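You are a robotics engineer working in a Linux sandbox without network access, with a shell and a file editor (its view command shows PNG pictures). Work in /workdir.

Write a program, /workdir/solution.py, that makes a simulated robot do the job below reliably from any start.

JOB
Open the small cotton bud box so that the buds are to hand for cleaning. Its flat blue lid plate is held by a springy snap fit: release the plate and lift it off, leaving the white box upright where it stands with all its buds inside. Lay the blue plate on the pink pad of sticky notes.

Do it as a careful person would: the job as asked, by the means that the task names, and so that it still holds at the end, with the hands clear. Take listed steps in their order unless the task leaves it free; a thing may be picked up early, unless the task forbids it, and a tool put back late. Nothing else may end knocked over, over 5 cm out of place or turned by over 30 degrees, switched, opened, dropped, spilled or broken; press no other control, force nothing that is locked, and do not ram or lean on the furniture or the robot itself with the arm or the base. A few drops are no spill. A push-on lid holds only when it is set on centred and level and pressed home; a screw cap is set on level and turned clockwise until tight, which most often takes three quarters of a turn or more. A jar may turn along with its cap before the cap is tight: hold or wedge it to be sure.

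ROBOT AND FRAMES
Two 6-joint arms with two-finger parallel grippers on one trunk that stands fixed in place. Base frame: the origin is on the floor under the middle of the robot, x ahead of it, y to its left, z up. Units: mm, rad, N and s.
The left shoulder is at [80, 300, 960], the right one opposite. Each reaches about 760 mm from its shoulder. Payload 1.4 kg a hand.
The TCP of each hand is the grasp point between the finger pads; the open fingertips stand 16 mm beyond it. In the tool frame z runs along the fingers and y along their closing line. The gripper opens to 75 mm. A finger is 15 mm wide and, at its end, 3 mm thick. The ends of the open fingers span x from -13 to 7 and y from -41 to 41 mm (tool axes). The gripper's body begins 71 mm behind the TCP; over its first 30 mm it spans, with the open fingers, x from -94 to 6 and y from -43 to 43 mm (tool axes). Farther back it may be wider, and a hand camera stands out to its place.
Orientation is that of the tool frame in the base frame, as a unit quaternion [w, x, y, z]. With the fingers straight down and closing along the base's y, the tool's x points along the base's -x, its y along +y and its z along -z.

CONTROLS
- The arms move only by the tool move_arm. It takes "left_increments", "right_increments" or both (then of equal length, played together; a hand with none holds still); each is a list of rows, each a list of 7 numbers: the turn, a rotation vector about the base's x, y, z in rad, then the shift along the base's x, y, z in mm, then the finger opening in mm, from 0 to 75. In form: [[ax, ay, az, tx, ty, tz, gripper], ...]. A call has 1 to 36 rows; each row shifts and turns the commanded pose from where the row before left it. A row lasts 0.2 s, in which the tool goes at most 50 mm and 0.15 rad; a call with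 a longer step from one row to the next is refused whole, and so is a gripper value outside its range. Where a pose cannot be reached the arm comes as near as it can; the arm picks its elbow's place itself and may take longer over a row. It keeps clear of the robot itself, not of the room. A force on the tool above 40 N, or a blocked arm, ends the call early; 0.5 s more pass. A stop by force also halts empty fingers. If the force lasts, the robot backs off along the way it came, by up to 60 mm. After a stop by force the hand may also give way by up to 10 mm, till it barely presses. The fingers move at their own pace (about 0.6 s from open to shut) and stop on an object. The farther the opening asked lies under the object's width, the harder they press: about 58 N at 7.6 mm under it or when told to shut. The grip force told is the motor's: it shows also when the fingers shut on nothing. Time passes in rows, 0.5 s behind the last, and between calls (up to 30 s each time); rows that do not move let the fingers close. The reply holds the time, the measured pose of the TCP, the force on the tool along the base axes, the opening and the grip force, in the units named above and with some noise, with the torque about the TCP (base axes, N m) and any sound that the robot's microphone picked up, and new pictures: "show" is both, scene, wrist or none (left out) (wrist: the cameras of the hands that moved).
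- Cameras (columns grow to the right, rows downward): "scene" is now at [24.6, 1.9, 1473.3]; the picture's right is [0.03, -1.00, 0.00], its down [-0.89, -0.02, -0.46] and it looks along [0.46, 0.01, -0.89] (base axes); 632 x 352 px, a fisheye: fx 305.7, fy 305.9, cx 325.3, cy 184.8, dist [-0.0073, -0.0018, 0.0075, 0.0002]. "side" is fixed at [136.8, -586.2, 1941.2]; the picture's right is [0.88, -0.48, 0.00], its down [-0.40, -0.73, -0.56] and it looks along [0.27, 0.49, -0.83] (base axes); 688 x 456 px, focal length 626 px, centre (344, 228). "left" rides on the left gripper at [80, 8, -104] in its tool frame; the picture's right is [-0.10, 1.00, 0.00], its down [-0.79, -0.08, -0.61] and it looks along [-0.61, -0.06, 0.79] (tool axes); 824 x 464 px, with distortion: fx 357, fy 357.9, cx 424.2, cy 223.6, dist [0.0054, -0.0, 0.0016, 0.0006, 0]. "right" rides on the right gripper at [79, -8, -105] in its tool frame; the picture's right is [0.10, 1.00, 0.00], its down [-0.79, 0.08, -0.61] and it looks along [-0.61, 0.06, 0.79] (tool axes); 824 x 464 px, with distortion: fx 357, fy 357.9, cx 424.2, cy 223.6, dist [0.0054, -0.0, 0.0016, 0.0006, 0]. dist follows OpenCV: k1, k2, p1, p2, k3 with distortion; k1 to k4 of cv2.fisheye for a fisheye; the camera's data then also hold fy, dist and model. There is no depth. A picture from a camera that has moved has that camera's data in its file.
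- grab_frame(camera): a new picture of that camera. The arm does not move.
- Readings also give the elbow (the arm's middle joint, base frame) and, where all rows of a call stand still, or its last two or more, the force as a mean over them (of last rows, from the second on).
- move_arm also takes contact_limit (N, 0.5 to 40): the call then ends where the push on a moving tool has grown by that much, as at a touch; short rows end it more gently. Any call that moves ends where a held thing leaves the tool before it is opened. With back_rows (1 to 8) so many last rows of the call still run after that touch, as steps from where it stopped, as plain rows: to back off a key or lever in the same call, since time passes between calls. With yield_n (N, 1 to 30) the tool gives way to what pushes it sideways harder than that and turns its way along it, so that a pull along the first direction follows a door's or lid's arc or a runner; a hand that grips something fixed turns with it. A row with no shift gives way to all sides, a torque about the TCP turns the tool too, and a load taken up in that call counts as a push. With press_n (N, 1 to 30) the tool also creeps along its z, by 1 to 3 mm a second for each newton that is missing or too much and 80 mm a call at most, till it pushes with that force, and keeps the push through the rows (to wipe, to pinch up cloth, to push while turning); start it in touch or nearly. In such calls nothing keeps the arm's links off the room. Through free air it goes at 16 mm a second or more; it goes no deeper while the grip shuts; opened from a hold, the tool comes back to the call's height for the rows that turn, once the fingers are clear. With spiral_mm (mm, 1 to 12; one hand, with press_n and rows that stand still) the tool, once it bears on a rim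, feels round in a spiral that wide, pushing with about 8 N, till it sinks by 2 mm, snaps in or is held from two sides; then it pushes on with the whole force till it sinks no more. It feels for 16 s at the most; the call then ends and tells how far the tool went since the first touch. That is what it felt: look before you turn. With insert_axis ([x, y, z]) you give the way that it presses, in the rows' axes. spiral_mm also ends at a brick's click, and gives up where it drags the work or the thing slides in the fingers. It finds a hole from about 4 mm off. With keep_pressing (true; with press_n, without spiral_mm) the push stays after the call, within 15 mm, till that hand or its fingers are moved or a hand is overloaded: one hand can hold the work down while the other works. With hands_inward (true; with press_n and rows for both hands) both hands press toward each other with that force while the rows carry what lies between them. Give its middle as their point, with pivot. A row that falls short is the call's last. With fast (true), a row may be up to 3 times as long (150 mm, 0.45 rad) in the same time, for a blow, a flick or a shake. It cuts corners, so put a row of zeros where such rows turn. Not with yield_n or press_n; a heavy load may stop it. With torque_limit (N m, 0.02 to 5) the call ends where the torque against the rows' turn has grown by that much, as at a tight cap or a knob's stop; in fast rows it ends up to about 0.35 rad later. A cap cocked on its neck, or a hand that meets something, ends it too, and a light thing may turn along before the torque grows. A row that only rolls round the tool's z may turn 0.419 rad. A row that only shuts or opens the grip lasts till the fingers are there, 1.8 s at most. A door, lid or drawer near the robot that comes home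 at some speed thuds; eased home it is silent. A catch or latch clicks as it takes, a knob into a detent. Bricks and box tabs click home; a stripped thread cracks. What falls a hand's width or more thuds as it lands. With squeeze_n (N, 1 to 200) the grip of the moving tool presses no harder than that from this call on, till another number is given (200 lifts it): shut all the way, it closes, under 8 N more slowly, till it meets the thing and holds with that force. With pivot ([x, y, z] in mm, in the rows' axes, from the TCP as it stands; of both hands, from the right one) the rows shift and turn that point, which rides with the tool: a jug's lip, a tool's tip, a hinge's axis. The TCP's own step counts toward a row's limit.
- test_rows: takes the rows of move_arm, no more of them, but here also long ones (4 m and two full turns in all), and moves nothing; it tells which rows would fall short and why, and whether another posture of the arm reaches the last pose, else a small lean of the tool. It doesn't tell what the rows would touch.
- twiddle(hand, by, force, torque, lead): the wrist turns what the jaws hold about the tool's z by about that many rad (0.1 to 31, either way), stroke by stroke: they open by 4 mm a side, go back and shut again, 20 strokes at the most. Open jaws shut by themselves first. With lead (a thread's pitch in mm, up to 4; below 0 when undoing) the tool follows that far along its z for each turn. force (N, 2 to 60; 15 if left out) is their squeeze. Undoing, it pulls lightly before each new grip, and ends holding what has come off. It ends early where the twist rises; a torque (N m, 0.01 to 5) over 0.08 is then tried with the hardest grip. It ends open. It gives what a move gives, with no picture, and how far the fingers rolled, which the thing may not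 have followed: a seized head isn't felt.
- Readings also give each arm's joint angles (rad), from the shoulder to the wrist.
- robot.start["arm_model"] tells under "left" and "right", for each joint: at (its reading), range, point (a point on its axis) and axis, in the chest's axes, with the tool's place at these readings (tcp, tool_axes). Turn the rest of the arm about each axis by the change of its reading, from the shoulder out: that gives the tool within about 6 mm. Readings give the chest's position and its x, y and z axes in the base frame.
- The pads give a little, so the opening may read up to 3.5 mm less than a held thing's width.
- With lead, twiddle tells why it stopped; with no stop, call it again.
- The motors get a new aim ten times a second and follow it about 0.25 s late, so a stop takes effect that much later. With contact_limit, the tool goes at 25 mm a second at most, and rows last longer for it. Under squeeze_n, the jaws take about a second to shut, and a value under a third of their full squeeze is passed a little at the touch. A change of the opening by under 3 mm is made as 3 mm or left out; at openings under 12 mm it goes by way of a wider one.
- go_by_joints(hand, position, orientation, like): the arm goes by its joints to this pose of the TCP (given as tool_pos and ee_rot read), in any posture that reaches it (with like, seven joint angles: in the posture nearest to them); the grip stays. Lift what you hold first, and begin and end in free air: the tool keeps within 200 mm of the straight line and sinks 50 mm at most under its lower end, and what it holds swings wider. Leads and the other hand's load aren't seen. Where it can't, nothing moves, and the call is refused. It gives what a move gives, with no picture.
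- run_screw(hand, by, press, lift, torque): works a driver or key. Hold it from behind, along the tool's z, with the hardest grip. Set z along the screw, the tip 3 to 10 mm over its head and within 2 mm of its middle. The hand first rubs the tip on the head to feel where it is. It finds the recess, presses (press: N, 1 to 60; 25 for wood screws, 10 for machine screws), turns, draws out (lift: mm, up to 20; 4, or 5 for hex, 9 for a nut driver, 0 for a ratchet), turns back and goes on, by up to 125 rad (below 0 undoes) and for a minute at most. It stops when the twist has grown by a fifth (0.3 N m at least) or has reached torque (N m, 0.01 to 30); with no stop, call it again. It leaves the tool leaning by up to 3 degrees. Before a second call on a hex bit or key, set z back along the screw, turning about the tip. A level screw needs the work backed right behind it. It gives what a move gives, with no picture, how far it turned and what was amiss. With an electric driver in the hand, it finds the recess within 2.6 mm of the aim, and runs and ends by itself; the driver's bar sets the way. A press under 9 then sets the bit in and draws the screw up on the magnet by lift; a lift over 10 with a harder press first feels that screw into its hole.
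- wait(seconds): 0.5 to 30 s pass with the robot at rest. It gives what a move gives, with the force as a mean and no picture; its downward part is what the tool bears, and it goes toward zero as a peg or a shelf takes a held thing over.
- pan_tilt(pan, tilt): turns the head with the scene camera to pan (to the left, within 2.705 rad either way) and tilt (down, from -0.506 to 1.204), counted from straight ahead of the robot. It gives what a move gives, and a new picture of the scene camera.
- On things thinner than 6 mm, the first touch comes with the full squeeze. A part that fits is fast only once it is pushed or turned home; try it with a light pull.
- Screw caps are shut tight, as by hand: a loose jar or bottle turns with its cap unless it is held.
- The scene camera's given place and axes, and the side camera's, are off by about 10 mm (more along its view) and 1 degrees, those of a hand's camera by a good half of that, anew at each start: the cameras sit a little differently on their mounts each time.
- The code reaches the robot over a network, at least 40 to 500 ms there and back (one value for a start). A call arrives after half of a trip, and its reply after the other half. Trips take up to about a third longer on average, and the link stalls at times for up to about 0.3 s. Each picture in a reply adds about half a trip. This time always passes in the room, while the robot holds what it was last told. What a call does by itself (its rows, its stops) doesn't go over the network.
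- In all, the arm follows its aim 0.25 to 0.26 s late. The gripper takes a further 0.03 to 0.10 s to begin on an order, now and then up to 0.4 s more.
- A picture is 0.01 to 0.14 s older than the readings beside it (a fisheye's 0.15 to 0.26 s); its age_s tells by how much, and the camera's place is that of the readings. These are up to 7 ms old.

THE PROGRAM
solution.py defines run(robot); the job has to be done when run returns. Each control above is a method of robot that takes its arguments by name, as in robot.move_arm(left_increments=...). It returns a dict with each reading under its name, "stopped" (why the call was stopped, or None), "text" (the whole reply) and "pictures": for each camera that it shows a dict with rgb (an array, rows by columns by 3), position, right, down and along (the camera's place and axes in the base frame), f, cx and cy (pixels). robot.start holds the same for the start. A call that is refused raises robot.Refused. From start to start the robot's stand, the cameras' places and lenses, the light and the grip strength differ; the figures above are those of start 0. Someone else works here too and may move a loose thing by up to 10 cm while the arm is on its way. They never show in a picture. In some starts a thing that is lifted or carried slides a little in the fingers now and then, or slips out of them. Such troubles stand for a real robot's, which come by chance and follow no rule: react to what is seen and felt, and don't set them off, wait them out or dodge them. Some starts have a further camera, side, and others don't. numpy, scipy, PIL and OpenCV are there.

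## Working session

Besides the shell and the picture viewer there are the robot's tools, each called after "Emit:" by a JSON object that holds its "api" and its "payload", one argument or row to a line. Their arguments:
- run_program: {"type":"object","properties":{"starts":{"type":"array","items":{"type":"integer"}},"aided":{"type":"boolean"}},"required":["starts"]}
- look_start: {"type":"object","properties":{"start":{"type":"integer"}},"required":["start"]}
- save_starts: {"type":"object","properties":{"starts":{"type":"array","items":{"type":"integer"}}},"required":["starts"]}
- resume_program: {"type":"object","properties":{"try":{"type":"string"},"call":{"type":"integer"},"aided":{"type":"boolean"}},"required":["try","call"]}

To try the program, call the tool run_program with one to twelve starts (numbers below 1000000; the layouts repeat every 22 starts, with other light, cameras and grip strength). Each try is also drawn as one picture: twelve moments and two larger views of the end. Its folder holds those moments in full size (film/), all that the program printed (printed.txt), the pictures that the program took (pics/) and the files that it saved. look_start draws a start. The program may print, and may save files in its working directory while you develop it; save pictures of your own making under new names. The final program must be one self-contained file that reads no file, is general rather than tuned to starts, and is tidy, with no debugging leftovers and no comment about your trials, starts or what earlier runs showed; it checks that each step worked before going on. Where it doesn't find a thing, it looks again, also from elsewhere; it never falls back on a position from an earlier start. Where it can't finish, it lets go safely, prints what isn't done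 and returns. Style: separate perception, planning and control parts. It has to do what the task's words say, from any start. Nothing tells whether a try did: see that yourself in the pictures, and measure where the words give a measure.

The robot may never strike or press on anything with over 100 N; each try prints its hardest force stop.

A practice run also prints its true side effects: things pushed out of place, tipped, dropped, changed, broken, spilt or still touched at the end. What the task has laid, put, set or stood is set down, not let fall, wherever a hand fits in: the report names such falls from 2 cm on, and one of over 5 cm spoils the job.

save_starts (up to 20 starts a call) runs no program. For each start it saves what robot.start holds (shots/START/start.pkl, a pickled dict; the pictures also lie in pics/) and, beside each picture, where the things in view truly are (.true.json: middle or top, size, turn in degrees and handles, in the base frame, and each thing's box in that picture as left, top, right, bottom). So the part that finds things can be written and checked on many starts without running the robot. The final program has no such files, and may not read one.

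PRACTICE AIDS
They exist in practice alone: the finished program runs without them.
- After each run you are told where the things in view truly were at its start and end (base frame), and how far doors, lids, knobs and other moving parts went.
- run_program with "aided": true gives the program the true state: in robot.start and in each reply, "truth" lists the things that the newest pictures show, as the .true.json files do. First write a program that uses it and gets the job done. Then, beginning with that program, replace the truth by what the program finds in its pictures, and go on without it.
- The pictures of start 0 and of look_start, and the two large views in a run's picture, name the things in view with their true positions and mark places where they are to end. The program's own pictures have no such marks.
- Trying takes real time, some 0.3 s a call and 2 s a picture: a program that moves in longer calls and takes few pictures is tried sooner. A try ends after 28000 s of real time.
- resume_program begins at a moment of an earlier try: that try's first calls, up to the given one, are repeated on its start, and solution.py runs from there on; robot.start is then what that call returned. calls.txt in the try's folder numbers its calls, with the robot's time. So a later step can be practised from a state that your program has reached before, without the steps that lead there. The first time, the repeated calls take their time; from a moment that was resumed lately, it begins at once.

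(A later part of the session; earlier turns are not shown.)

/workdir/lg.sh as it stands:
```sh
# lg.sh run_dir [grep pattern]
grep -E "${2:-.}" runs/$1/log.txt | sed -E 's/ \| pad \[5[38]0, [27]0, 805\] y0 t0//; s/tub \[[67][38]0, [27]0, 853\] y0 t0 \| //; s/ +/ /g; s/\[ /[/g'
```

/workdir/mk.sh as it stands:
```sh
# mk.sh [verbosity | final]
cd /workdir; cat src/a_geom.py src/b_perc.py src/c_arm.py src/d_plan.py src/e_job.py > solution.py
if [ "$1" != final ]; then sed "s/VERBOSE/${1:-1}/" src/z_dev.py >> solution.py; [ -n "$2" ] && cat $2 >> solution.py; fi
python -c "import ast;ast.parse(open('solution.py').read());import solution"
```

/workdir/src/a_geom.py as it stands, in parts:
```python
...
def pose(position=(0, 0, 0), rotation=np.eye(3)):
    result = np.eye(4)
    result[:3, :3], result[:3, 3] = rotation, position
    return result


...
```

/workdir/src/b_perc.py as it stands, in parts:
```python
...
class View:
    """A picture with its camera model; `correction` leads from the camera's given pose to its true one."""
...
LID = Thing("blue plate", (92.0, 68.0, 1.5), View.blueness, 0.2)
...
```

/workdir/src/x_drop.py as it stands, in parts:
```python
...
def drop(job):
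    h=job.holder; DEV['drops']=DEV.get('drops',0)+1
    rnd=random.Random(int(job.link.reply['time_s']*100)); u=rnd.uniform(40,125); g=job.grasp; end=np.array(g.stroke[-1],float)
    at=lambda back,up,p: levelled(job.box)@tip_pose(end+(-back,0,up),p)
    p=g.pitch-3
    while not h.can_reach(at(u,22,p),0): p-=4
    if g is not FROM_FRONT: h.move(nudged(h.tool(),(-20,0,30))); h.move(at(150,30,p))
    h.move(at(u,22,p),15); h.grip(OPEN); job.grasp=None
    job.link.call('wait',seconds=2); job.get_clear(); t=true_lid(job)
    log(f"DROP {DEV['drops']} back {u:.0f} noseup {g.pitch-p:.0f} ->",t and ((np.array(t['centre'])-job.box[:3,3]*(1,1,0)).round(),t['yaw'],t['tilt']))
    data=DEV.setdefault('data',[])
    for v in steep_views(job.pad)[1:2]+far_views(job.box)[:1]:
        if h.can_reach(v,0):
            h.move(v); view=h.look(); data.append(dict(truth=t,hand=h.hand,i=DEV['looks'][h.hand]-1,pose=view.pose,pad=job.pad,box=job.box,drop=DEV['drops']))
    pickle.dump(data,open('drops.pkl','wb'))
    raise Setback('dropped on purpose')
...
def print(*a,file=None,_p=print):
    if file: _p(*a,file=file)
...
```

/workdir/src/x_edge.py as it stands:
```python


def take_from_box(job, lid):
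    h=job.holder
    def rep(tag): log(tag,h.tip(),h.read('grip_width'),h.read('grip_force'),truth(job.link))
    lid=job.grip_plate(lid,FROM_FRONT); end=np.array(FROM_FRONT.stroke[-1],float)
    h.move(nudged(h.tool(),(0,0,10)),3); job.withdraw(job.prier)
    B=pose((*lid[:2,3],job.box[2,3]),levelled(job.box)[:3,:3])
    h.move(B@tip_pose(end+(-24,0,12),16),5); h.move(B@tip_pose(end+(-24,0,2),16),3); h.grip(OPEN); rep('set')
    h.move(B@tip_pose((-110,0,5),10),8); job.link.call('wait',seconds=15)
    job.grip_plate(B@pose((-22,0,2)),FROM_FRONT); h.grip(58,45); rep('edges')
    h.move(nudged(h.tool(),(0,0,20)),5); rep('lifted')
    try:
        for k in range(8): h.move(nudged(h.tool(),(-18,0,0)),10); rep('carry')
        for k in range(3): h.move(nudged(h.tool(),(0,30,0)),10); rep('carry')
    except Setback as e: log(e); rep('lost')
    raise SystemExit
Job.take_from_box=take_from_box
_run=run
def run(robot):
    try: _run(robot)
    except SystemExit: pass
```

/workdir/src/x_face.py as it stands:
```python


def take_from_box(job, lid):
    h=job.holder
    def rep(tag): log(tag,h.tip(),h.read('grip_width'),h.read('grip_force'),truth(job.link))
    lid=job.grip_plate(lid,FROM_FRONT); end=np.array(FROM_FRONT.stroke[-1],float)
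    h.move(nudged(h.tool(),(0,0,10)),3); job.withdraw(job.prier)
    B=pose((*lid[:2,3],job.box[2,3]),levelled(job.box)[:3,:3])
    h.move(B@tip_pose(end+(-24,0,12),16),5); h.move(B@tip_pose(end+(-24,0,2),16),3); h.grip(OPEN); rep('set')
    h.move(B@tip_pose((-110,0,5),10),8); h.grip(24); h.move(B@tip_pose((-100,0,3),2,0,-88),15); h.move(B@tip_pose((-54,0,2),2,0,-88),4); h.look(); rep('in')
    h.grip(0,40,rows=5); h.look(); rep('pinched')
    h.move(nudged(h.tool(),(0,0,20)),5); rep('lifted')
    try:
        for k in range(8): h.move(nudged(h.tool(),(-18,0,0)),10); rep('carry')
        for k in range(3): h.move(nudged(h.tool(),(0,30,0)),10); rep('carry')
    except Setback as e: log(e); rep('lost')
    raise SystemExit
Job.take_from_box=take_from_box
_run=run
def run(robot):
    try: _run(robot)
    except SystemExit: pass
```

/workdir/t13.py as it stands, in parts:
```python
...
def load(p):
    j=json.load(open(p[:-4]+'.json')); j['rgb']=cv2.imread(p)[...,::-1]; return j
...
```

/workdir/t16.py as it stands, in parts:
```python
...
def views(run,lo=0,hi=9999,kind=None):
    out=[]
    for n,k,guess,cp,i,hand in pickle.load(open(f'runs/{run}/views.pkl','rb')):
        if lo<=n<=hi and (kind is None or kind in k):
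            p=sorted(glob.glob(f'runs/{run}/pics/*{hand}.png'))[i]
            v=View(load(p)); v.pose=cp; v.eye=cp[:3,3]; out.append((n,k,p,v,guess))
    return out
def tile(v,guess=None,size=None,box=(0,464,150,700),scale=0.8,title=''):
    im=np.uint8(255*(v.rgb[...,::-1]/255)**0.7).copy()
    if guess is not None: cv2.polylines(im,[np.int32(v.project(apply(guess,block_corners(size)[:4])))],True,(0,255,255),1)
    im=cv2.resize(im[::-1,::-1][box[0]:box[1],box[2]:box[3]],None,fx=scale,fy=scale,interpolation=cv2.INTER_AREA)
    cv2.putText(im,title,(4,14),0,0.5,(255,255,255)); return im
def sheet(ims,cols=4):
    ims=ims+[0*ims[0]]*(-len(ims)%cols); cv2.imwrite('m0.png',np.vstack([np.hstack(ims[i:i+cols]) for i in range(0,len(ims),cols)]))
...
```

```bash
cd /workdir && for s in 8 9; do sh lg.sh 042_start$s | sed -n '/^set/,$p' | cut -c1-170 | sed -E 's/tub \[[^|]*\| //' | grep -v 'edge #' | head -42; done
```

```text
set [636.4 26.3 920.8] 75.0 0.0 box [678, 21, 921] y3 t0 | lid [659, 23, 934] y2 t0
 slide [11.9 -0.2 -11.2] -> [638.8 28.1 923.2]
 grip left 58.0 -> 67.6 g8.7 #93 t170 tip [640.4 28.3 925.6] 
 grip left 58 -> 66.8 g41.3 #94 t172 tip [640.4 28.3 925.6] 
edges [640.4 28.3 925.6] 66.8 41.3 box [678, 21, 921] y3 t0 | lid [659, 25, 934] y-1 t0
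lifted [639.4 28.3 939.6] 66.8 41.1 box [678, 21, 921] y3 t0 | lid [659, 25, 948] y-1 t1
carry [620.6 26.7 936.1] 66.8 41.8 box [678, 21, 921] y3 t0 | lid [641, 26, 943] y-1 t2
carry [599.5 26.8 931.6] 66.8 41.5 box [678, 21, 921] y3 t0 | lid [620, 26, 939] y-1 t2
carry [581.4 26.1 929. ] 66.8 41.3 box [676, 21, 921] y3 t0 | lid [601, 25, 936] y-1 t2
carry [563. 25.1 925.4] 66.8 41.5 box [676, 21, 921] y3 t0 | lid [583, 24, 933] y-1 t3
carry [543.1 24.5 922.2] 66.8 41.4 box [676, 21, 921] y3 t0 | lid [563, 23, 930] y-1 t3
carry [522.2 23.7 918.8] 66.8 40.8 box [676, 21, 921] y3 t0 | lid [543, 23, 926] y-1 t3
carry [502.7 22.8 915.7] 66.8 40.9 box [676, 21, 921] y3 t0 | lid [523, 22, 923] y-1 t3
carry [483.9 21.1 911.8] 66.8 41.2 box [676, 21, 921] y3 t0 | lid [504, 20, 919] y-1 t3
carry [483.4 52. 909.3] 66.8 41.8 box [676, 21, 921] y3 t0 | lid [503, 49, 917] y-1 t3
carry [481.4 82.1 907.7] 66.8 41.2 box [676, 21, 921] y3 t0 | lid [501, 79, 916] y-1 t3
carry [480.6 111.3 907.3] 66.8 40.9 box [676, 21, 921] y3 t0 | lid [500, 108, 915] y-1 t3
set [636.4 76.2 929.2] 74.6 0.1 box [683, 77, 921] y4 t0 | lid [661, 76, 934] y2 t3
 slide [11.6 0.2 -13. ] -> [637. 77.2 927.7]
 grip left 58.0 -> 67.4 g11.1 #80 t123 tip [638.9 77.1 929.5] 
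 grip left 58 -> 67.0 g41.1 #81 t125 tip [638.9 77.2 929.4] 
edges [638.9 77.2 929.4] 67.0 41.1 box [683, 78, 921] y3 t0 | lid [660, 77, 934] y1 t3
lifted [638.8 77.1 948.5] 67.0 41.3 box [683, 78, 921] y3 t0 | lid [661, 77, 952] y1 t3
carry [620.7 75.9 948.9] 67.0 41.4 box [683, 78, 921] y3 t0 | lid [643, 78, 952] y1 t3
carry [603.4 75.2 948.9] 67.0 40.9 box [683, 78, 921] y3 t0 | lid [626, 77, 953] y1 t3
carry [586.3 73.7 949. ] 67.0 40.7 box [683, 78, 921] y3 t0 | lid [609, 76, 953] y1 t3
carry [568.9 72. 950.2] 67.0 40.4 box [683, 78, 921] y3 t0 | lid [591, 74, 954] y1 t3
carry [551.4 70.7 951.7] 67.0 41.1 box [683, 78, 921] y3 t0 | lid [574, 73, 956] y1 t3
carry [534.3 69.6 953.9] 67.0 40.4 box [683, 78, 921] y3 t0 | lid [557, 72, 958] y1 t3
carry [516.5 68.3 956.5] 67.0 40.8 box [683, 78, 921] y3 t0 | lid [539, 70, 961] y1 t3
carry [500.1 66.1 961.3] 67.0 40.7 box [683, 78, 921] y3 t0 | lid [523, 68, 966] y1 t2
carry [500.2 95.3 963.5] 67.0 41.0 box [683, 78, 921] y3 t0 | lid [521, 95, 968] y1 t2
carry [501.4 125.1 966.6] 67.0 41.0 box [683, 78, 921] y3 t0 | lid [522, 125, 971] y1 t2
carry [502.2 154.3 969.9] 67.0 40.5 box [683, 78, 921] y3 t0 | lid [523, 154, 975] y1 t2
```

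```bash
cd /workdir && rm src/x_face.py src/x_edge.py && cat > t25.py <<'E'
import numpy as np,itertools
# 2D fall of the plate: x forward, z up (m). blocks: (x0,x1,top)
blocks=[(.635,.725,.932),(.609,.751,.910),(.492,.568,.810),(.445,.95,.800)]
L=.046; k2=L*L/3
def sim(x,z,th,mu,vx,w):
    vz=0*x; dt=4e-5; K=4e5; C=900
    for it in range(int(1.1/dt)):
        c,s=np.cos(th),np.sin(th); ax=0*x; az=0*x-9.81; al=0*x
        def contact(rx,rz,nx,nz,d):
            nonlocal ax,az,al
            ux,uz=vx-w*rz,vz+w*rx; vn=ux*nx+uz*nz; vt=-ux*nz+uz*nx
            N=np.where(d>0,np.maximum(K*d-C*vn,0),0); T=-np.clip(3000*vt,-mu*N,mu*N)
            fx,fz=N*nx-T*nz,N*nz+T*nx; ax=ax+fx; az=az+fz; al=al+(rx*fz-rz*fx)/k2
        for x0,x1,top in blocks:
            for e in(-L,L):
                px,pz=x+e*c,z+e*s; dz=top-pz; dx=px-x0; ins=(dz>0)&(dx>0)&(px<x1)&(np.minimum(dx,dz)<.006)
                up=dz<dx; contact(e*c,e*s,np.where(up,0,-1.),np.where(up,1.,0),np.where(ins,np.minimum(dx,dz),0))
            rx,rz=x0-x,top-z; a=rx*c+rz*s; n=-rx*s+rz*c; sg=np.where(c+s>0,1.,-1.)
            d=np.where((abs(a)<L-.001)&(n*sg<.005),n*sg,0); contact(rx,rz,-s*sg,c*sg,d)
        vx=vx+ax*dt; vz=vz+az*dt; w=w+al*dt; x=x+vx*dt; z=z+vz*dt; th=th+w*dt
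    return x,z,th
U=np.arange(30,126,5); H=(8,18,30,45,65); T=(10,0,-12); M=(.35,.7); W=(0,-3)
g=np.array(list(itertools.product(H,T,U,M,W)),float)
th=np.radians(g[:,1]); x,z,t=sim(.680-g[:,2]/1000,.932+g[:,0]/1000+L*abs(np.sin(th)),th,g[:,3],-.07+0*th,g[:,4])
lost=z<.79; lean=(abs(np.sin(t))>.35)&~lost; high=z>.9; down=(np.cos(t)<0)
code=np.where(lost,'X',np.where(high,'b',np.where(lean,'L',np.where(down,'d','u')))).reshape(len(H),len(T),len(U),4)
print('u=30..125; per cell mu .35(w0,w-3), .7(w0,w-3); X lost, L leaning, b on box/tub, d upside down, u right way')
for i,h in enumerate(H):
    for j,tt in enumerate(T): print(f'h{h:2d} t{tt:3d}',' '.join(''.join(c) for c in code[i,j]),' X',(code[i,j]=='X').sum(),'L',(code[i,j]=='L').sum(),'d',(code[i,j]=='d').sum())
E
time python t25.py
```

```text
u=30..125; per cell mu .35(w0,w-3), .7(w0,w-3); X lost, L leaning, b on box/tub, d upside down, u right way
h 8 t 10 bbbb bbbb bubb uuLL uuLL LLLL dddd dddd dddd dddd dddd dddd dddd dLdd LLLL uuLL uuuL uuuu uuuu uuuu  X 0 L 16 d 31
h 8 t  0 bbbb bbbb bubb uuLL uuLL uuLL ddLL dddd dddd dddd dddd dddd dddd dLdd LuLL uuLL uuLL uuuu uuuu uuuu  X 0 L 16 d 29
h 8 t-12 bbbb bbbb uuLL uuLL uuLL ddLL dddd dddd dddd dddd dddd dddd dddd LLLL uuLL uuLL uuLu uuuu uuuu uuuu  X 0 L 17 d 30
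h18 t 10 bbbb bubb uuLL uuLL uLLL LdLd dddd dddd dddd dddd dddd dddd dddd dLdd LuLL uuLL uuuu uuuu uuuu uuuu  X 0 L 15 d 33
h18 t  0 bbbb bbbb uuLL uuLL uuLL LdLL dddd dddd dddd dddd dddd dddd dddd dLdL LuLL uuLL uuLL uuuu uuuu uuuu  X 0 L 18 d 31
h18 t-12 bbbb uuLL uuLL uuLL ddLL dddd dddd dddd dddd dddd dddd dddd dddL LLLL uuLL uuLL uuuu uuuu uuuu uuuu  X 0 L 17 d 33
h30 t 10 bbbb bubL uuLL uuLL udLd dddd dddd dddd dddd dddd dddd dddd dddd dLdL LuLL uuLL uuuu uuuu uuuu uuuu  X 0 L 13 d 36
h30 t  0 bbbb bubL uuLL uuLL LdLL dddd dddd dddd dddd dddd dddd dddd dddd LLLL LuLL uuLL uuuu uuuu uuuu uuuu  X 0 L 17 d 33
h30 t-12 bbbb uuLL uuLL LLLL dddd dddd dddd dddd dddd dddd dddL dddd dddL LLLL uuLL uuLu uuuu uuuu uuuu uuuu  X 0 L 17 d 34
h45 t 10 bbbb bubL uuLL uLLL LdLd dddd dddd dddd dddd dddd dddd dddd dddd dLdL LuLL uuLL uuuu uuuu uuuu uuuu  X 0 L 15 d 36
h45 t  0 bbbb uuLL uuLL uLLL ddLd dddd dddd dddd dddd dddd dddd dddd dddd dLdL LuLL uuLL uuuu uuuu uuuu uuuu  X 0 L 15 d 37
h45 t-12 bubL uuLL uuLL dddd dddd dddd dddd dddd dddd dddd ddLL dddd dddL LuLL uuLL uuLu uuuu uuuu uuuu uuuu  X 0 L 14 d 37
h65 t 10 bubL uuLL uLLL udLd dddd dddd dddd dddd dddd dddd dddL dddd dddd dLdL LuLL uuLL uuuu uuuu uuuu uuuu  X 0 L 15 d 39
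h65 t  0 bubL uuLL uuLL LdLd dddd dddd dddd dddd dddd dddd dddL dddd dddd dLdL LuLL uuLL uuuu uuuu uuuu uuuu  X 0 L 15 d 39
h65 t-12 uuLL uuLL dddd dddd dddd dddd dddd dddd dddd dddL ddLd dddL dddL LuLu uuLu uuLu uuuu uuuu uuuu uuuu  X 0 L 12 d 40
real	0m17.941s
user	0m17.993s
sys	0m0.008s
```

```bash
cd /workdir && sed -i "s/p=g.pitch-3/p=g.pitch-3; up=rnd.choice((20,42))/; s/at(u,22,p)/at(u,up,p)/g; s/at(150,30,p)/at(150,up+8,p)/; s/back {u:.0f} noseup/back {u:.0f} up {up} noseup/" src/x_drop.py && sh mk.sh 1 src/x_drop.py
```

```text
(no output)
```

Emit:
{"api": "run_program", "payload": {
  "starts": [11,12,13,14,15,16],
  "aided": true
}}

```text
start 11: the program ran to its end; ended at 156 s after 128 calls; force stops 0; side effects: none; picture: runs/043_start11/film.png
truly, at the start (base frame, mm): cotton bud box middle [680.0, 20.0, 921.0], turned 0.0 degrees; black USB plug middle [543.0, 193.0, 804.0], turned -59.0 degrees; black USB lead middle [568.0, 361.0, 802.0]; inspection lamp switch middle [530.0, 540.0, 822.0], turned to 0.0 degrees (shut 0.0, open 14.0); second white USB plug middle [644.0, 439.0, 804.0], turned -23.0 degrees; white USB lead middle [524.0, 555.0, 809.0]; sticky notes middle [530.0, 20.0, 805.0], turned 0.0 degrees; inspection lamp middle [600.0, 573.0, 955.0], turned 20.0 degrees; second black USB plug middle [786.0, 284.0, 804.0], turned -42.0 degrees; toner tub lid middle [680.0, 20.0, 907.0], turned 0.0 degrees; cotton bud box lid middle [680.0, 20.0, 932.0], turned 0.0 degrees; beige toner tub middle [680.0, 20.0, 853.0], turned 0.0 degrees; dark grey laptop middle [564.0, 230.0, 521.0], turned -90.0 degrees; black laptop lid middle [568.0, 192.0, 510.0], turned to -0.0 degrees (shut 0.0, open 135.0); black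 laptop middle [568.0, 192.0, 497.0], turned -91.0 degrees
truly, at the end (base frame, mm): cotton bud box middle [681.0, 23.0, 921.0], turned 0.0 degrees; cotton bud box lid middle [517.0, 37.0, 812.0], turned 159.0 degrees; sticky notes middle [530.0, 20.0, 805.0], turned 0.0 degrees; black USB plug middle [543.0, 193.0, 804.0], turned -59.0 degrees; beige toner tub middle [680.0, 20.0, 853.0], turned 0.0 degrees; toner tub lid middle [680.0, 20.0, 907.0], turned 0.0 degrees; cotton bud middle [680.0, 27.0, 916.0], turned -1.0 degrees; cotton bud middle [681.0, 36.0, 916.0], turned -1.0 degrees; cotton bud middle [682.0, 18.0, 916.0], turned 1.0 degrees; cotton bud middle [681.0, 9.0, 916.0], turned 0.0 degrees; cotton bud middle [680.0, 1.0, 916.0], turned -1.0 degrees; black USB lead middle [568.0, 361.0, 802.0]; black laptop lid middle [568.0, 192.0, 510.0], turned to -0.0 degrees (shut 0.0, open 135.0); dark grey laptop middle [564.0, 230.0, 521.0], turned -90.0 degrees; black laptop middle [568.0, 192.0, 497.0], turned -91.0 degrees; second black USB plug middle [786.0, 284.0, 804.0], turned -42.0 degrees
truly, parts that move: inspection lamp switch turns from 0 (shut) to 14 (open) degrees: 0 at the start, 0 to 0 on the way, 0 at the end; black laptop lid turns from 0 (shut) to 135 (open) degrees: -0 at the start, -0 to -0 on the way, -0 at the end

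start 12: the program ran to its end; ended at 382 s after 285 calls; force stops 0; side effects: cotton bud box/cap was dropped, not set down; picture: runs/043_start12/film.png
truly, at the start (base frame, mm): cotton bud box middle [730.0, 20.0, 921.0], turned 0.0 degrees; black USB plug middle [593.0, 193.0, 804.0], turned -59.0 degrees; black USB lead middle [618.0, 361.0, 802.0]; inspection lamp switch middle [580.0, 540.0, 822.0], turned to 0.0 degrees (shut 0.0, open 14.0); white USB lead middle [574.0, 555.0, 809.0]; second white USB plug middle [694.0, 439.0, 804.0], turned -23.0 degrees; sticky notes middle [580.0, 20.0, 805.0], turned 0.0 degrees; inspection lamp middle [650.0, 573.0, 955.0], turned 20.0 degrees; dark grey laptop lid middle [715.0, 229.0, 627.0], turned to 92.0 degrees (shut 0.0, open 135.0); dark grey laptop middle [614.0, 230.0, 521.0], turned -90.0 degrees; toner tub lid middle [730.0, 20.0, 907.0], turned 0.0 degrees; beige toner tub middle [730.0, 20.0, 853.0], turned 0.0 degrees; cotton bud box lid middle [730.0, 20.0, 932.0], turned 0.0 degrees; second black USB plug middle [836.0, 284.0, 804.0], turned -42.0 degrees; black laptop lid middle [618.0, 192.0, 510.0], turned to -0.0 degrees (shut 0.0, open 135.0)
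truly, at the end (base frame, mm): cotton bud box middle [735.0, 24.0, 921.0], turned 1.0 degrees; cotton bud box lid middle [563.0, 22.0, 812.0], turned 176.0 degrees; sticky notes middle [584.0, 18.0, 805.0], turned -2.0 degrees; black USB plug middle [593.0, 193.0, 804.0], turned -59.0 degrees; beige toner tub middle [730.0, 20.0, 853.0], turned 0.0 degrees; toner tub lid middle [730.0, 20.0, 907.0], turned 0.0 degrees; cotton bud middle [734.0, 28.0, 916.0], turned -1.0 degrees; cotton bud middle [734.0, 9.0, 916.0], turned 3.0 degrees; cotton bud middle [736.0, 19.0, 916.0], turned 1.0 degrees; cotton bud middle [735.0, 38.0, 916.0], turned -1.0 degrees; black USB lead middle [618.0, 361.0, 802.0]; glue gun middle [682.0, -79.0, 505.0], turned 0.0 degrees; black laptop lid middle [618.0, 192.0, 510.0], turned to -0.0 degrees (shut 0.0, open 135.0); dark grey laptop middle [614.0, 230.0, 521.0], turned -90.0 degrees; black laptop middle [618.0, 192.0, 497.0], turned -91.0 degrees; second black USB plug middle [836.0, 284.0, 804.0], turned -42.0 degrees
truly, parts that move: inspection lamp switch turns from 0 (shut) to 14 (open) degrees: 0 at the start, 0 to 0 on the way, 0 at the end; dark grey laptop lid turns from 0 (shut) to 135 (open) degrees: 92 at the start, 92 to 92 on the way, 92 at the end; black laptop lid turns from 0 (shut) to 135 (open) degrees: -0 at the start, -0 to -0 on the way, -0 at the end

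start 13: the program ran to its end; ended at 143 s after 98 calls; force stops 0; side effects: none; picture: runs/043_start13/film.png
truly, at the start (base frame, mm): cotton bud box middle [680.0, 20.0, 921.0], turned 0.0 degrees; black USB plug middle [543.0, 193.0, 804.0], turned -59.0 degrees; black USB lead middle [568.0, 361.0, 802.0]; inspection lamp switch middle [530.0, 540.0, 822.0], turned to 0.0 degrees (shut 0.0, open 14.0); second white USB plug middle [644.0, 439.0, 804.0], turned -23.0 degrees; white USB lead middle [524.0, 555.0, 809.0]; sticky notes middle [530.0, 20.0, 805.0], turned 0.0 degrees; inspection lamp middle [600.0, 573.0, 955.0], turned 20.0 degrees; second black USB plug middle [786.0, 284.0, 804.0], turned -42.0 degrees; toner tub lid middle [680.0, 20.0, 907.0], turned 0.0 degrees; beige toner tub middle [680.0, 20.0, 853.0], turned 0.0 degrees; cotton bud box lid middle [680.0, 20.0, 932.0], turned 0.0 degrees; dark grey laptop middle [564.0, 230.0, 521.0], turned -90.0 degrees; black laptop lid middle [568.0, 192.0, 510.0], turned to -0.0 degrees (shut 0.0, open 135.0); black laptop middle [568.0, 192.0, 497.0], turned -91.0 degrees
truly, at the end (base frame, mm): cotton bud box middle [683.0, 20.0, 921.0], turned 2.0 degrees; black USB plug middle [543.0, 193.0, 804.0], turned -59.0 degrees; cotton bud middle [684.0, 43.0, 916.0], turned 2.0 degrees; cotton bud middle [683.0, 34.0, 916.0], turned 1.0 degrees; cotton bud box lid middle [564.0, 138.0, 807.0], turned 68.0 degrees; cotton bud middle [682.0, 24.0, 916.0], turned 0.0 degrees; cotton bud middle [684.0, 16.0, 916.0], turned 3.0 degrees; toner tub lid middle [680.0, 20.0, 907.0], turned 0.0 degrees; cotton bud middle [684.0, 7.0, 916.0], turned 2.0 degrees; black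 USB lead middle [568.0, 361.0, 802.0]; cotton bud middle [683.0, -2.0, 916.0], turned 1.0 degrees; beige toner tub middle [680.0, 20.0, 853.0], turned 0.0 degrees; sticky notes middle [530.0, 20.0, 805.0], turned 0.0 degrees; second white USB plug middle [644.0, 439.0, 804.0], turned -23.0 degrees; second black USB plug middle [786.0, 284.0, 804.0], turned -42.0 degrees; inspection lamp middle [600.0, 573.0, 955.0], turned 20.0 degrees
truly, parts that move: inspection lamp switch turns from 0 (shut) to 14 (open) degrees: 0 at the start, 0 to 0 on the way, 0 at the end; black laptop lid turns from 0 (shut) to 135 (open) degrees: -0 at the start, -0 to -0 on the way, -0 at the end

start 14: the program ran to its end; ended at 125 s after 95 calls; force stops 0; side effects: none; picture: runs/043_start14/film.png
truly, at the start (base frame, mm): cotton bud box middle [730.0, 20.0, 921.0], turned 0.0 degrees; black USB plug middle [593.0, 193.0, 804.0], turned -59.0 degrees; black USB lead middle [618.0, 361.0, 802.0]; inspection lamp switch middle [580.0, 540.0, 822.0], turned to 0.0 degrees (shut 0.0, open 14.0); white USB lead middle [574.0, 555.0, 809.0]; second white USB plug middle [694.0, 439.0, 804.0], turned -23.0 degrees; sticky notes middle [580.0, 20.0, 805.0], turned 0.0 degrees; inspection lamp middle [650.0, 573.0, 955.0], turned 20.0 degrees; dark grey laptop middle [614.0, 230.0, 521.0], turned -90.0 degrees; toner tub lid middle [730.0, 20.0, 907.0], turned 0.0 degrees; cotton bud box lid middle [730.0, 20.0, 932.0], turned 0.0 degrees; beige toner tub middle [730.0, 20.0, 853.0], turned 0.0 degrees; second black USB plug middle [836.0, 284.0, 804.0], turned -42.0 degrees; black laptop lid middle [618.0, 192.0, 510.0], turned to -0.0 degrees (shut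 0.0, open 135.0)
truly, at the end (base frame, mm): cotton bud box middle [731.0, 22.0, 921.0], turned 1.0 degrees; black USB plug middle [593.0, 193.0, 804.0], turned -59.0 degrees; cotton bud middle [732.0, 46.0, 916.0], turned 2.0 degrees; cotton bud middle [731.0, 36.0, 916.0], turned 0.0 degrees; black USB lead middle [618.0, 361.0, 802.0]; cotton bud middle [730.0, 27.0, 916.0], turned -1.0 degrees; cotton bud middle [732.0, 19.0, 916.0], turned 1.0 degrees; toner tub lid middle [730.0, 20.0, 907.0], turned 0.0 degrees; cotton bud middle [731.0, 10.0, 916.0], turned 0.0 degrees; cotton bud middle [730.0, 0.0, 916.0], turned 0.0 degrees; sticky notes middle [580.0, 20.0, 805.0], turned 0.0 degrees; beige toner tub middle [730.0, 20.0, 853.0], turned 0.0 degrees; second white USB plug middle [694.0, 439.0, 804.0], turned -23.0 degrees; second black USB plug middle [836.0, 284.0, 804.0], turned -42.0 degrees; inspection lamp middle [650.0, 573.0, 955.0], turned 20.0 degrees; pen pot middle [910.0, 200.0, 849.0], turned 0.0 degrees
truly, parts that move: inspection lamp switch turns from 0 (shut) to 14 (open) degrees: 0 at the start, 0 to 0 on the way, 0 at the end; black laptop lid turns from 0 (shut) to 135 (open) degrees: -0 at the start, -0 to -0 on the way, -0 at the end

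start 15: the program ran to its end; ended at 332 s after 239 calls; force stops 0; side effects: cotton bud box/cap was dropped, not set down; picture: runs/043_start15/film.png
truly, at the start (base frame, mm): cotton bud box middle [680.0, 20.0, 921.0], turned 0.0 degrees; black USB plug middle [543.0, 193.0, 804.0], turned -59.0 degrees; black USB lead middle [568.0, 361.0, 802.0]; inspection lamp switch middle [530.0, 540.0, 822.0], turned to 0.0 degrees (shut 0.0, open 14.0); second white USB plug middle [644.0, 439.0, 804.0], turned -23.0 degrees; white USB lead middle [524.0, 555.0, 809.0]; sticky notes middle [530.0, 20.0, 805.0], turned 0.0 degrees; inspection lamp middle [600.0, 573.0, 955.0], turned 20.0 degrees; second black USB plug middle [786.0, 284.0, 804.0], turned -42.0 degrees; toner tub lid middle [680.0, 20.0, 907.0], turned 0.0 degrees; beige toner tub middle [680.0, 20.0, 853.0], turned 0.0 degrees; cotton bud box lid middle [680.0, 20.0, 932.0], turned 0.0 degrees; dark grey laptop middle [564.0, 230.0, 521.0], turned -90.0 degrees; black laptop lid middle [568.0, 192.0, 510.0], turned to -0.0 degrees (shut 0.0, open 135.0); black laptop middle [568.0, 192.0, 497.0], turned -91.0 degrees
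truly, at the end (base frame, mm): cotton bud box middle [679.0, 29.0, 921.0], turned 3.0 degrees; cotton bud box lid middle [483.0, 50.0, 809.0], turned 161.0 degrees; sticky notes middle [537.0, 15.0, 805.0], turned -2.0 degrees; black USB plug middle [543.0, 193.0, 804.0], turned -59.0 degrees; beige toner tub middle [679.0, 20.0, 853.0], turned 0.0 degrees; cotton bud middle [678.0, 42.0, 916.0], turned 2.0 degrees; cotton bud middle [678.0, 33.0, 916.0], turned 2.0 degrees; toner tub lid middle [679.0, 20.0, 907.0], turned 0.0 degrees; cotton bud middle [680.0, 24.0, 916.0], turned 4.0 degrees; cotton bud middle [680.0, 16.0, 916.0], turned 3.0 degrees; cotton bud middle [680.0, 7.0, 916.0], turned 2.0 degrees; black USB lead middle [568.0, 361.0, 802.0]; dark grey laptop lid middle [665.0, 229.0, 627.0], turned to 92.0 degrees (shut 0.0, open 135.0); black laptop lid middle [568.0, 192.0, 510.0], turned to -0.0 degrees (shut 0.0, open 135.0); dark grey laptop middle [564.0, 230.0, 521.0], turned -90.0 degrees; black laptop middle [568.0, 192.0, 497.0], turned -91.0 degrees
truly, parts that move: inspection lamp switch turns from 0 (shut) to 14 (open) degrees: 0 at the start, 0 to 0 on the way, 0 at the end; black laptop lid turns from 0 (shut) to 135 (open) degrees: -0 at the start, -0 to -0 on the way, -0 at the end; dark grey laptop lid turns from 0 (shut) to 135 (open) degrees: 92 at the start, 92 to 92 on the way, 92 at the end

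start 16: the program ran to its end; ended at 180 s after 127 calls; force stops 0; side effects: none; picture: runs/043_start16/film.png
truly, at the start (base frame, mm): cotton bud box middle [680.0, 20.0, 921.0], turned 0.0 degrees; black USB plug middle [543.0, 193.0, 804.0], turned -59.0 degrees; black USB lead middle [568.0, 361.0, 802.0]; inspection lamp switch middle [530.0, 540.0, 822.0], turned to 0.0 degrees (shut 0.0, open 14.0); second white USB plug middle [644.0, 439.0, 804.0], turned -23.0 degrees; white USB lead middle [524.0, 555.0, 809.0]; sticky notes middle [530.0, 20.0, 805.0], turned 0.0 degrees; inspection lamp middle [600.0, 573.0, 955.0], turned 20.0 degrees; second black USB plug middle [786.0, 284.0, 804.0], turned -42.0 degrees; toner tub lid middle [680.0, 20.0, 907.0], turned 0.0 degrees; beige toner tub middle [680.0, 20.0, 853.0], turned 0.0 degrees; cotton bud box lid middle [680.0, 20.0, 932.0], turned 0.0 degrees; dark grey laptop middle [564.0, 230.0, 521.0], turned -90.0 degrees; black laptop lid middle [568.0, 192.0, 510.0], turned to -0.0 degrees (shut 0.0, open 135.0); black laptop middle [568.0, 192.0, 497.0], turned -91.0 degrees
truly, at the end (base frame, mm): cotton bud box middle [680.0, 22.0, 921.0], turned 0.0 degrees; cotton bud box lid middle [505.0, 20.0, 812.0], turned -178.0 degrees; sticky notes middle [530.0, 20.0, 805.0], turned 0.0 degrees; black USB plug middle [543.0, 193.0, 804.0], turned -59.0 degrees; beige toner tub middle [680.0, 20.0, 853.0], turned 0.0 degrees; toner tub lid middle [680.0, 20.0, 907.0], turned 0.0 degrees; cotton bud middle [679.0, 26.0, 916.0], turned -1.0 degrees; cotton bud middle [679.0, 0.0, 916.0], turned -1.0 degrees; cotton bud middle [680.0, 9.0, 916.0], turned 0.0 degrees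; cotton bud middle [680.0, 36.0, 916.0], turned 0.0 degrees; cotton bud middle [681.0, 18.0, 916.0], turned 1.0 degrees; cotton bud middle [681.0, 45.0, 916.0], turned 1.0 degrees; black USB lead middle [568.0, 361.0, 802.0]; black laptop lid middle [568.0, 192.0, 510.0], turned to -0.0 degrees (shut 0.0, open 135.0); glue gun middle [632.0, -79.0, 505.0], turned 0.0 degrees; dark grey laptop middle [564.0, 230.0, 521.0], turned -90.0 degrees
truly, parts that move: inspection lamp switch turns from 0 (shut) to 14 (open) degrees: 0 at the start, 0 to 0 on the way, 0 at the end; black laptop lid turns from 0 (shut) to 135 (open) degrees: -0 at the start, -0 to -0 on the way, -0 at the end; dark grey laptop lid turns from 0 (shut) to 135 (open) degrees: 92 at the start, 92 to 92 on the way, 92 at the end
```

```bash
cd /workdir && for s in 11 12 13 14 15 16; do echo START $s; sh lg.sh 043_start$s 'DROP|SETBACK|== take_from_desk|== check' | grep -v purpose | sed -E 's/(tub|box) \[[^|]*\| //g; s/array//' | cut -c1-150; done
```

```text
START 11
DROP 1 back 96 up 20 noseup 3 -> (([-167., 14., 812.]), 159.0, 180)
SETBACK the plate is not where it was
SETBACK the plate is not where it was
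SETBACK the plate is not where it was
START 12
DROP 1 back 76 up 42 noseup 3 -> (([-152., -3., 812.]), -173.0, 180)
== take_from_desk #110 t148 lid [587, 20, 849] y-173 t179 | pad [581, 21, 805] y0 t0
DROP 2 back 105 up 20 noseup 11 -> (([-143., 4., 812.]), -4.0, 0)
SETBACK the right hand cannot reach [549. 25. 1028.]
== take_from_desk #148 t201 lid [593, 22, 851] y-5 t1 | pad [582, 17, 805] y-1 t0
DROP 3 back 103 up 42 noseup 7 -> (([-149., -9., 812.]), -152.0, 180)
== take_from_desk #183 t248 lid [587, 12, 845] y-153 t179 | pad [583, 18, 805] y-2 t0
DROP 4 back 84 up 42 noseup 15 -> (([-173., 42., 812.]), -33.0, 11)
SETBACK the right hand cannot reach [549. 25. 1028.]
== take_from_desk #218 t299 lid [567, 62, 850] y-32 t11 | pad [584, 18, 805] y-2 t0
DROP 5 back 98 up 42 noseup 7 -> (([-174., 3., 812.]), 176.0, 180)
SETBACK the plate is not where it was
SETBACK the plate is not where it was
SETBACK the plate is not where it was
START 13
DROP 1 back 55 up 20 noseup 3 -> (([-122., 118., 807.]), 68.0, 176)
SETBACK the plate lies out of reach
SETBACK the plate lies out of reach
SETBACK the plate lies out of reach
START 14
DROP 1 back 76 up 20 noseup 3 -> None
START 15
DROP 1 back 117 up 42 noseup 3 -> (([-146., -7., 812.]), 179.0, 180)
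== take_from_desk #108 t152 lid [549, 14, 850] y180 t180 | pad [534, 17, 805] y-1 t0
DROP 2 back 121 up 42 noseup 3 -> (([-157., -1., 812.]), 2.0, 0)
== take_from_desk #146 t206 lid [532, 22, 851] y2 t0 | pad [536, 16, 805] y-1 t0
DROP 3 back 52 up 42 noseup 7 -> (([-134., -18., 812.]), -1.0, 0)
== take_from_desk #181 t256 lid [558, 5, 849] y-2 t0 | pad [537, 15, 805] y-2 t0
DROP 4 back 76 up 20 noseup 3 -> (([-206., 26., 809.]), 161.0, 168)
SETBACK the plate is not where it was
SETBACK the plate is not where it was
SETBACK the plate is not where it was
START 16
DROP 1 back 94 up 42 noseup 3 -> (([-182., -3., 812.]), -178.0, 180)
SETBACK the plate is not where it was
SETBACK the plate is not where it was
SETBACK the plate is not where it was
```

```bash
cd /workdir && ls runs/043_start14/pics/*.png | tail -7; sh lg.sh 043_start14 | tail -12 | cut -c1-150; cat > t26.py <<'E'
from t16 import *
def drops(pat):
    out=[]
    for f in sorted(glob.glob(f'runs/{pat}/drops.pkl')):
        d=f[:-10]
        for e in pickle.load(open(f,'rb')):
            p=sorted(glob.glob(f"{d}/pics/*{e['hand']}.png"))[e['i']+1]
            v=View(load(p)); v.pose=e['pose']; v.eye=v.pose[:3,3]; out.append((d[5:],e,v))
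    return out
if __name__=='__main__':
    D=drops(sys.argv[1]); ims=[tile(v,box=(130,464,170,650),scale=0.6,title=f"{r} d{e['drop']}") for r,e,v in D if v.eye[2]<1005 or '14' in r]
    sheet(ims,5)
E
python t26.py '043*'
```

```text
runs/043_start14/pics/101_scene.png
runs/043_start14/pics/103_left.png
runs/043_start14/pics/105_left.png
runs/043_start14/pics/109_scene.png
runs/043_start14/pics/111_scene.png
runs/043_start14/pics/112_side.png
runs/043_start14/pics/113_scene.png
== withdraw #73 t97 
== take_from_box #74 t100 box [731, 22, 921] y1 t0 | lid [603, 29, 956] y1 t3
 grip left 75.0 -> 74.9 g0.1 #77 t103 tip [626.7 15.7 955.1] 
 heard: thud, thud
== withdraw #78 t105 
 grip left 75.0 -> 74.9 g0.0 #79 t106 tip [626.9 15.8 955.2] 
== withdraw #82 t112 
DROP 1 back 76 up 20 noseup 3 -> None
SETBACK dropped on purpose
== withdraw #88 t118 
 grip left 75.0 -> 74.9 g0.0 #89 t119 tip [552.5 21.7 1025. ] 
== withdraw #90 t122 
```

View /workdir/m0.png

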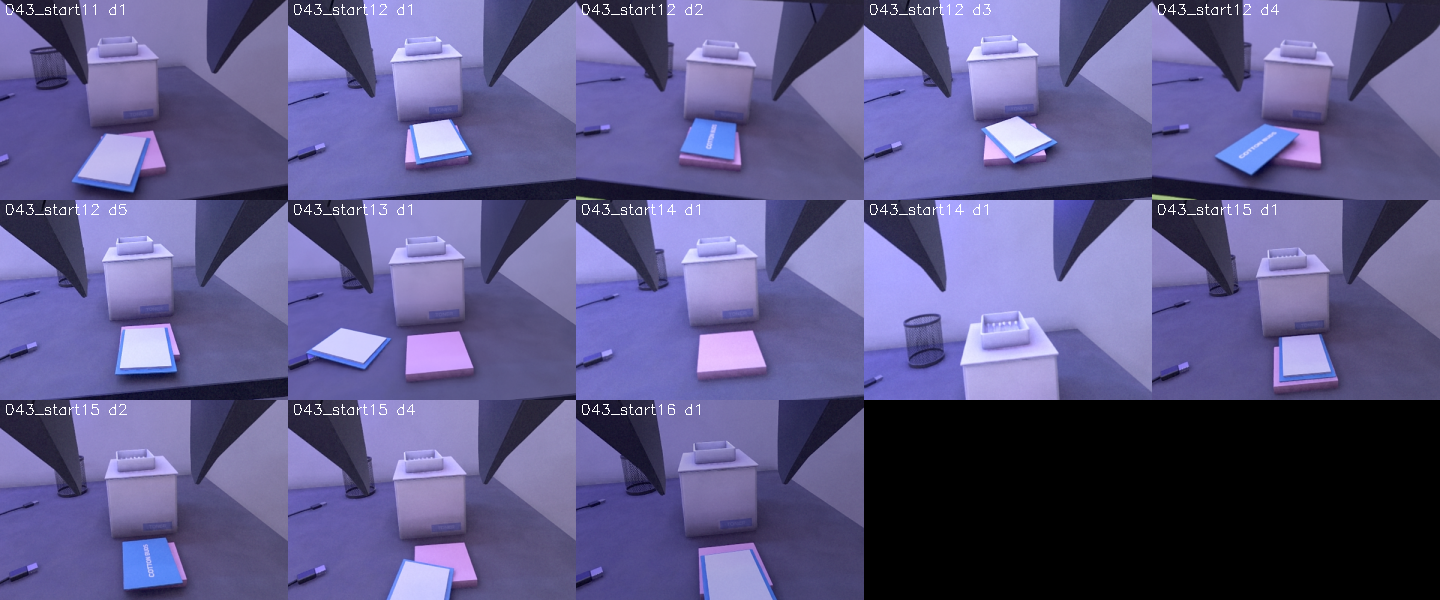

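```bash
cd /workdir && for s in 11 12 15 16; do sh lg.sh 043_start$s 'locate blue|DROP' | tac | sed '/DROP/q' | tac | head -6 | cut -c1-130; done; cat > t27.py <<'E'
from t16 import *
ims=[]
for s in (11,12,15,16):
    run=f'043_start{s}'; L=[v for v in pickle.load(open(f'runs/{run}/views.pkl','rb'))][-3:]
    for n,k,g,cp,i,hand in L:
        p=sorted(glob.glob(f'runs/{run}/pics/*{hand}.png'))[i]; v=View(load(p)); v.pose=cp; v.eye=cp[:3,3]
        ims.append(tile(v,g,LID.size,box=(130,464,170,650),scale=0.7,title=f'{run} #{n}'))
sheet(ims,3)
E
python t27.py
```

```text
DROP 1 back 96 up 20 noseup 3 -> (array([-167., 14., 812.]), 159.0, 180)
 locate blue plate #91 t115 [519.9 37.1 814.5] [1.3 0.5 -18.2] moved [2.7 1.1 2.5] tip [-83.8 7.4 73.2]
 locate blue plate #93 t117 [519.7 36.3 814.8] [1.3 0.4 -18.2] moved [-0. -0.8 0.3] tip [-81.4 4.1 76.4]
 locate blue plate #95 t118 None
 locate blue plate #106 t132 [519.5 36.6 814.7] [1.3 0.5 -18. ] moved [2.5 0.6 2.7] tip [-81.8 5.8 75.9]
 locate blue plate #108 t134 [519.5 36.4 815. ] [1.4 0.4 -18.1] moved [0. -0.3 0.3] tip [-80.7 2.1 78.4]
DROP 5 back 98 up 42 noseup 7 -> (array([-174., 3., 812.]), 176.0, 180)
 locate blue plate #242 t331 [566.6 16.9 810.8] [-0.7 -1.5 -5.7] moved [3.9 -4.9 -1.2] tip [-81.5 3.1 83.7]
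 locate blue plate #244 t332 [567. 17.1 811. ] [-0.8 -1.5 -5.8] moved [0.4 0.3 0.2] tip [-78. -1.2 82.3]
 locate blue plate #246 t334 [568.2 20.1 811.3] [0. -0.6 -5.7] moved [0.9 3.1 0.2] tip [-47.3 -0.5 44.4]
 locate blue plate #249 t338 None
 locate blue plate #260 t353 [566.3 16.7 810.5] [-0.7 -1.3 -5.7] moved [3.6 -5.1 -1.5] tip [-85.9 1.8 82.1]
DROP 4 back 76 up 20 noseup 3 -> (array([-206., 26., 809.]), 161.0, 168)
 locate blue plate #205 t288 [485.5 49.1 803.5] [2.3 -11.4 -20. ] moved [2.7 -0.1 -5.5] tip [-65.6 5.3 98.1]
 locate blue plate #207 t289 [486.7 51.1 803. ] [1.8 -11.4 -19.8] moved [0.3 2.3 -0.8] tip [-66.5 3.7 91.7]
 locate blue plate #209 t292 None
 locate blue plate #220 t308 [485.4 49.3 803.3] [2.1 -11.4 -20. ] moved [2.5 0.1 -5.7] tip [-63.5 6.7 101.3]
 locate blue plate #222 t309 [486.7 51.3 803.2] [1.9 -11.3 -19.8] moved [0.5 2.3 -0.4] tip [-62.7 5.2 96. ]
DROP 1 back 94 up 42 noseup 3 -> (array([-182., -3., 812.]), -178.0, 180)
 locate blue plate #93 t135 [507.7 20.1 809.3] [0.4 0.2 2.4] moved [2.7 0. -2.7] tip [-84.5 3.5 82.3]
 locate blue plate #95 t136 [509.5 22.6 809.3] [0.5 0.1 2.6] moved [1.8 2.4 0.1] tip [-81.9 -2. 79.3]
 locate blue plate #97 t139 None
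 locate blue plate #108 t155 [508. 20.1 809.1] [0.4 0.2 2.3] moved [3. 0. -2.9] tip [-83.7 1.2 81.2]
 locate blue plate #110 t157 [509.1 22.5 809.5] [0.5 0.2 2.6] moved [1.2 2.3 0.4] tip [-81.4 -1.5 80.4]
```

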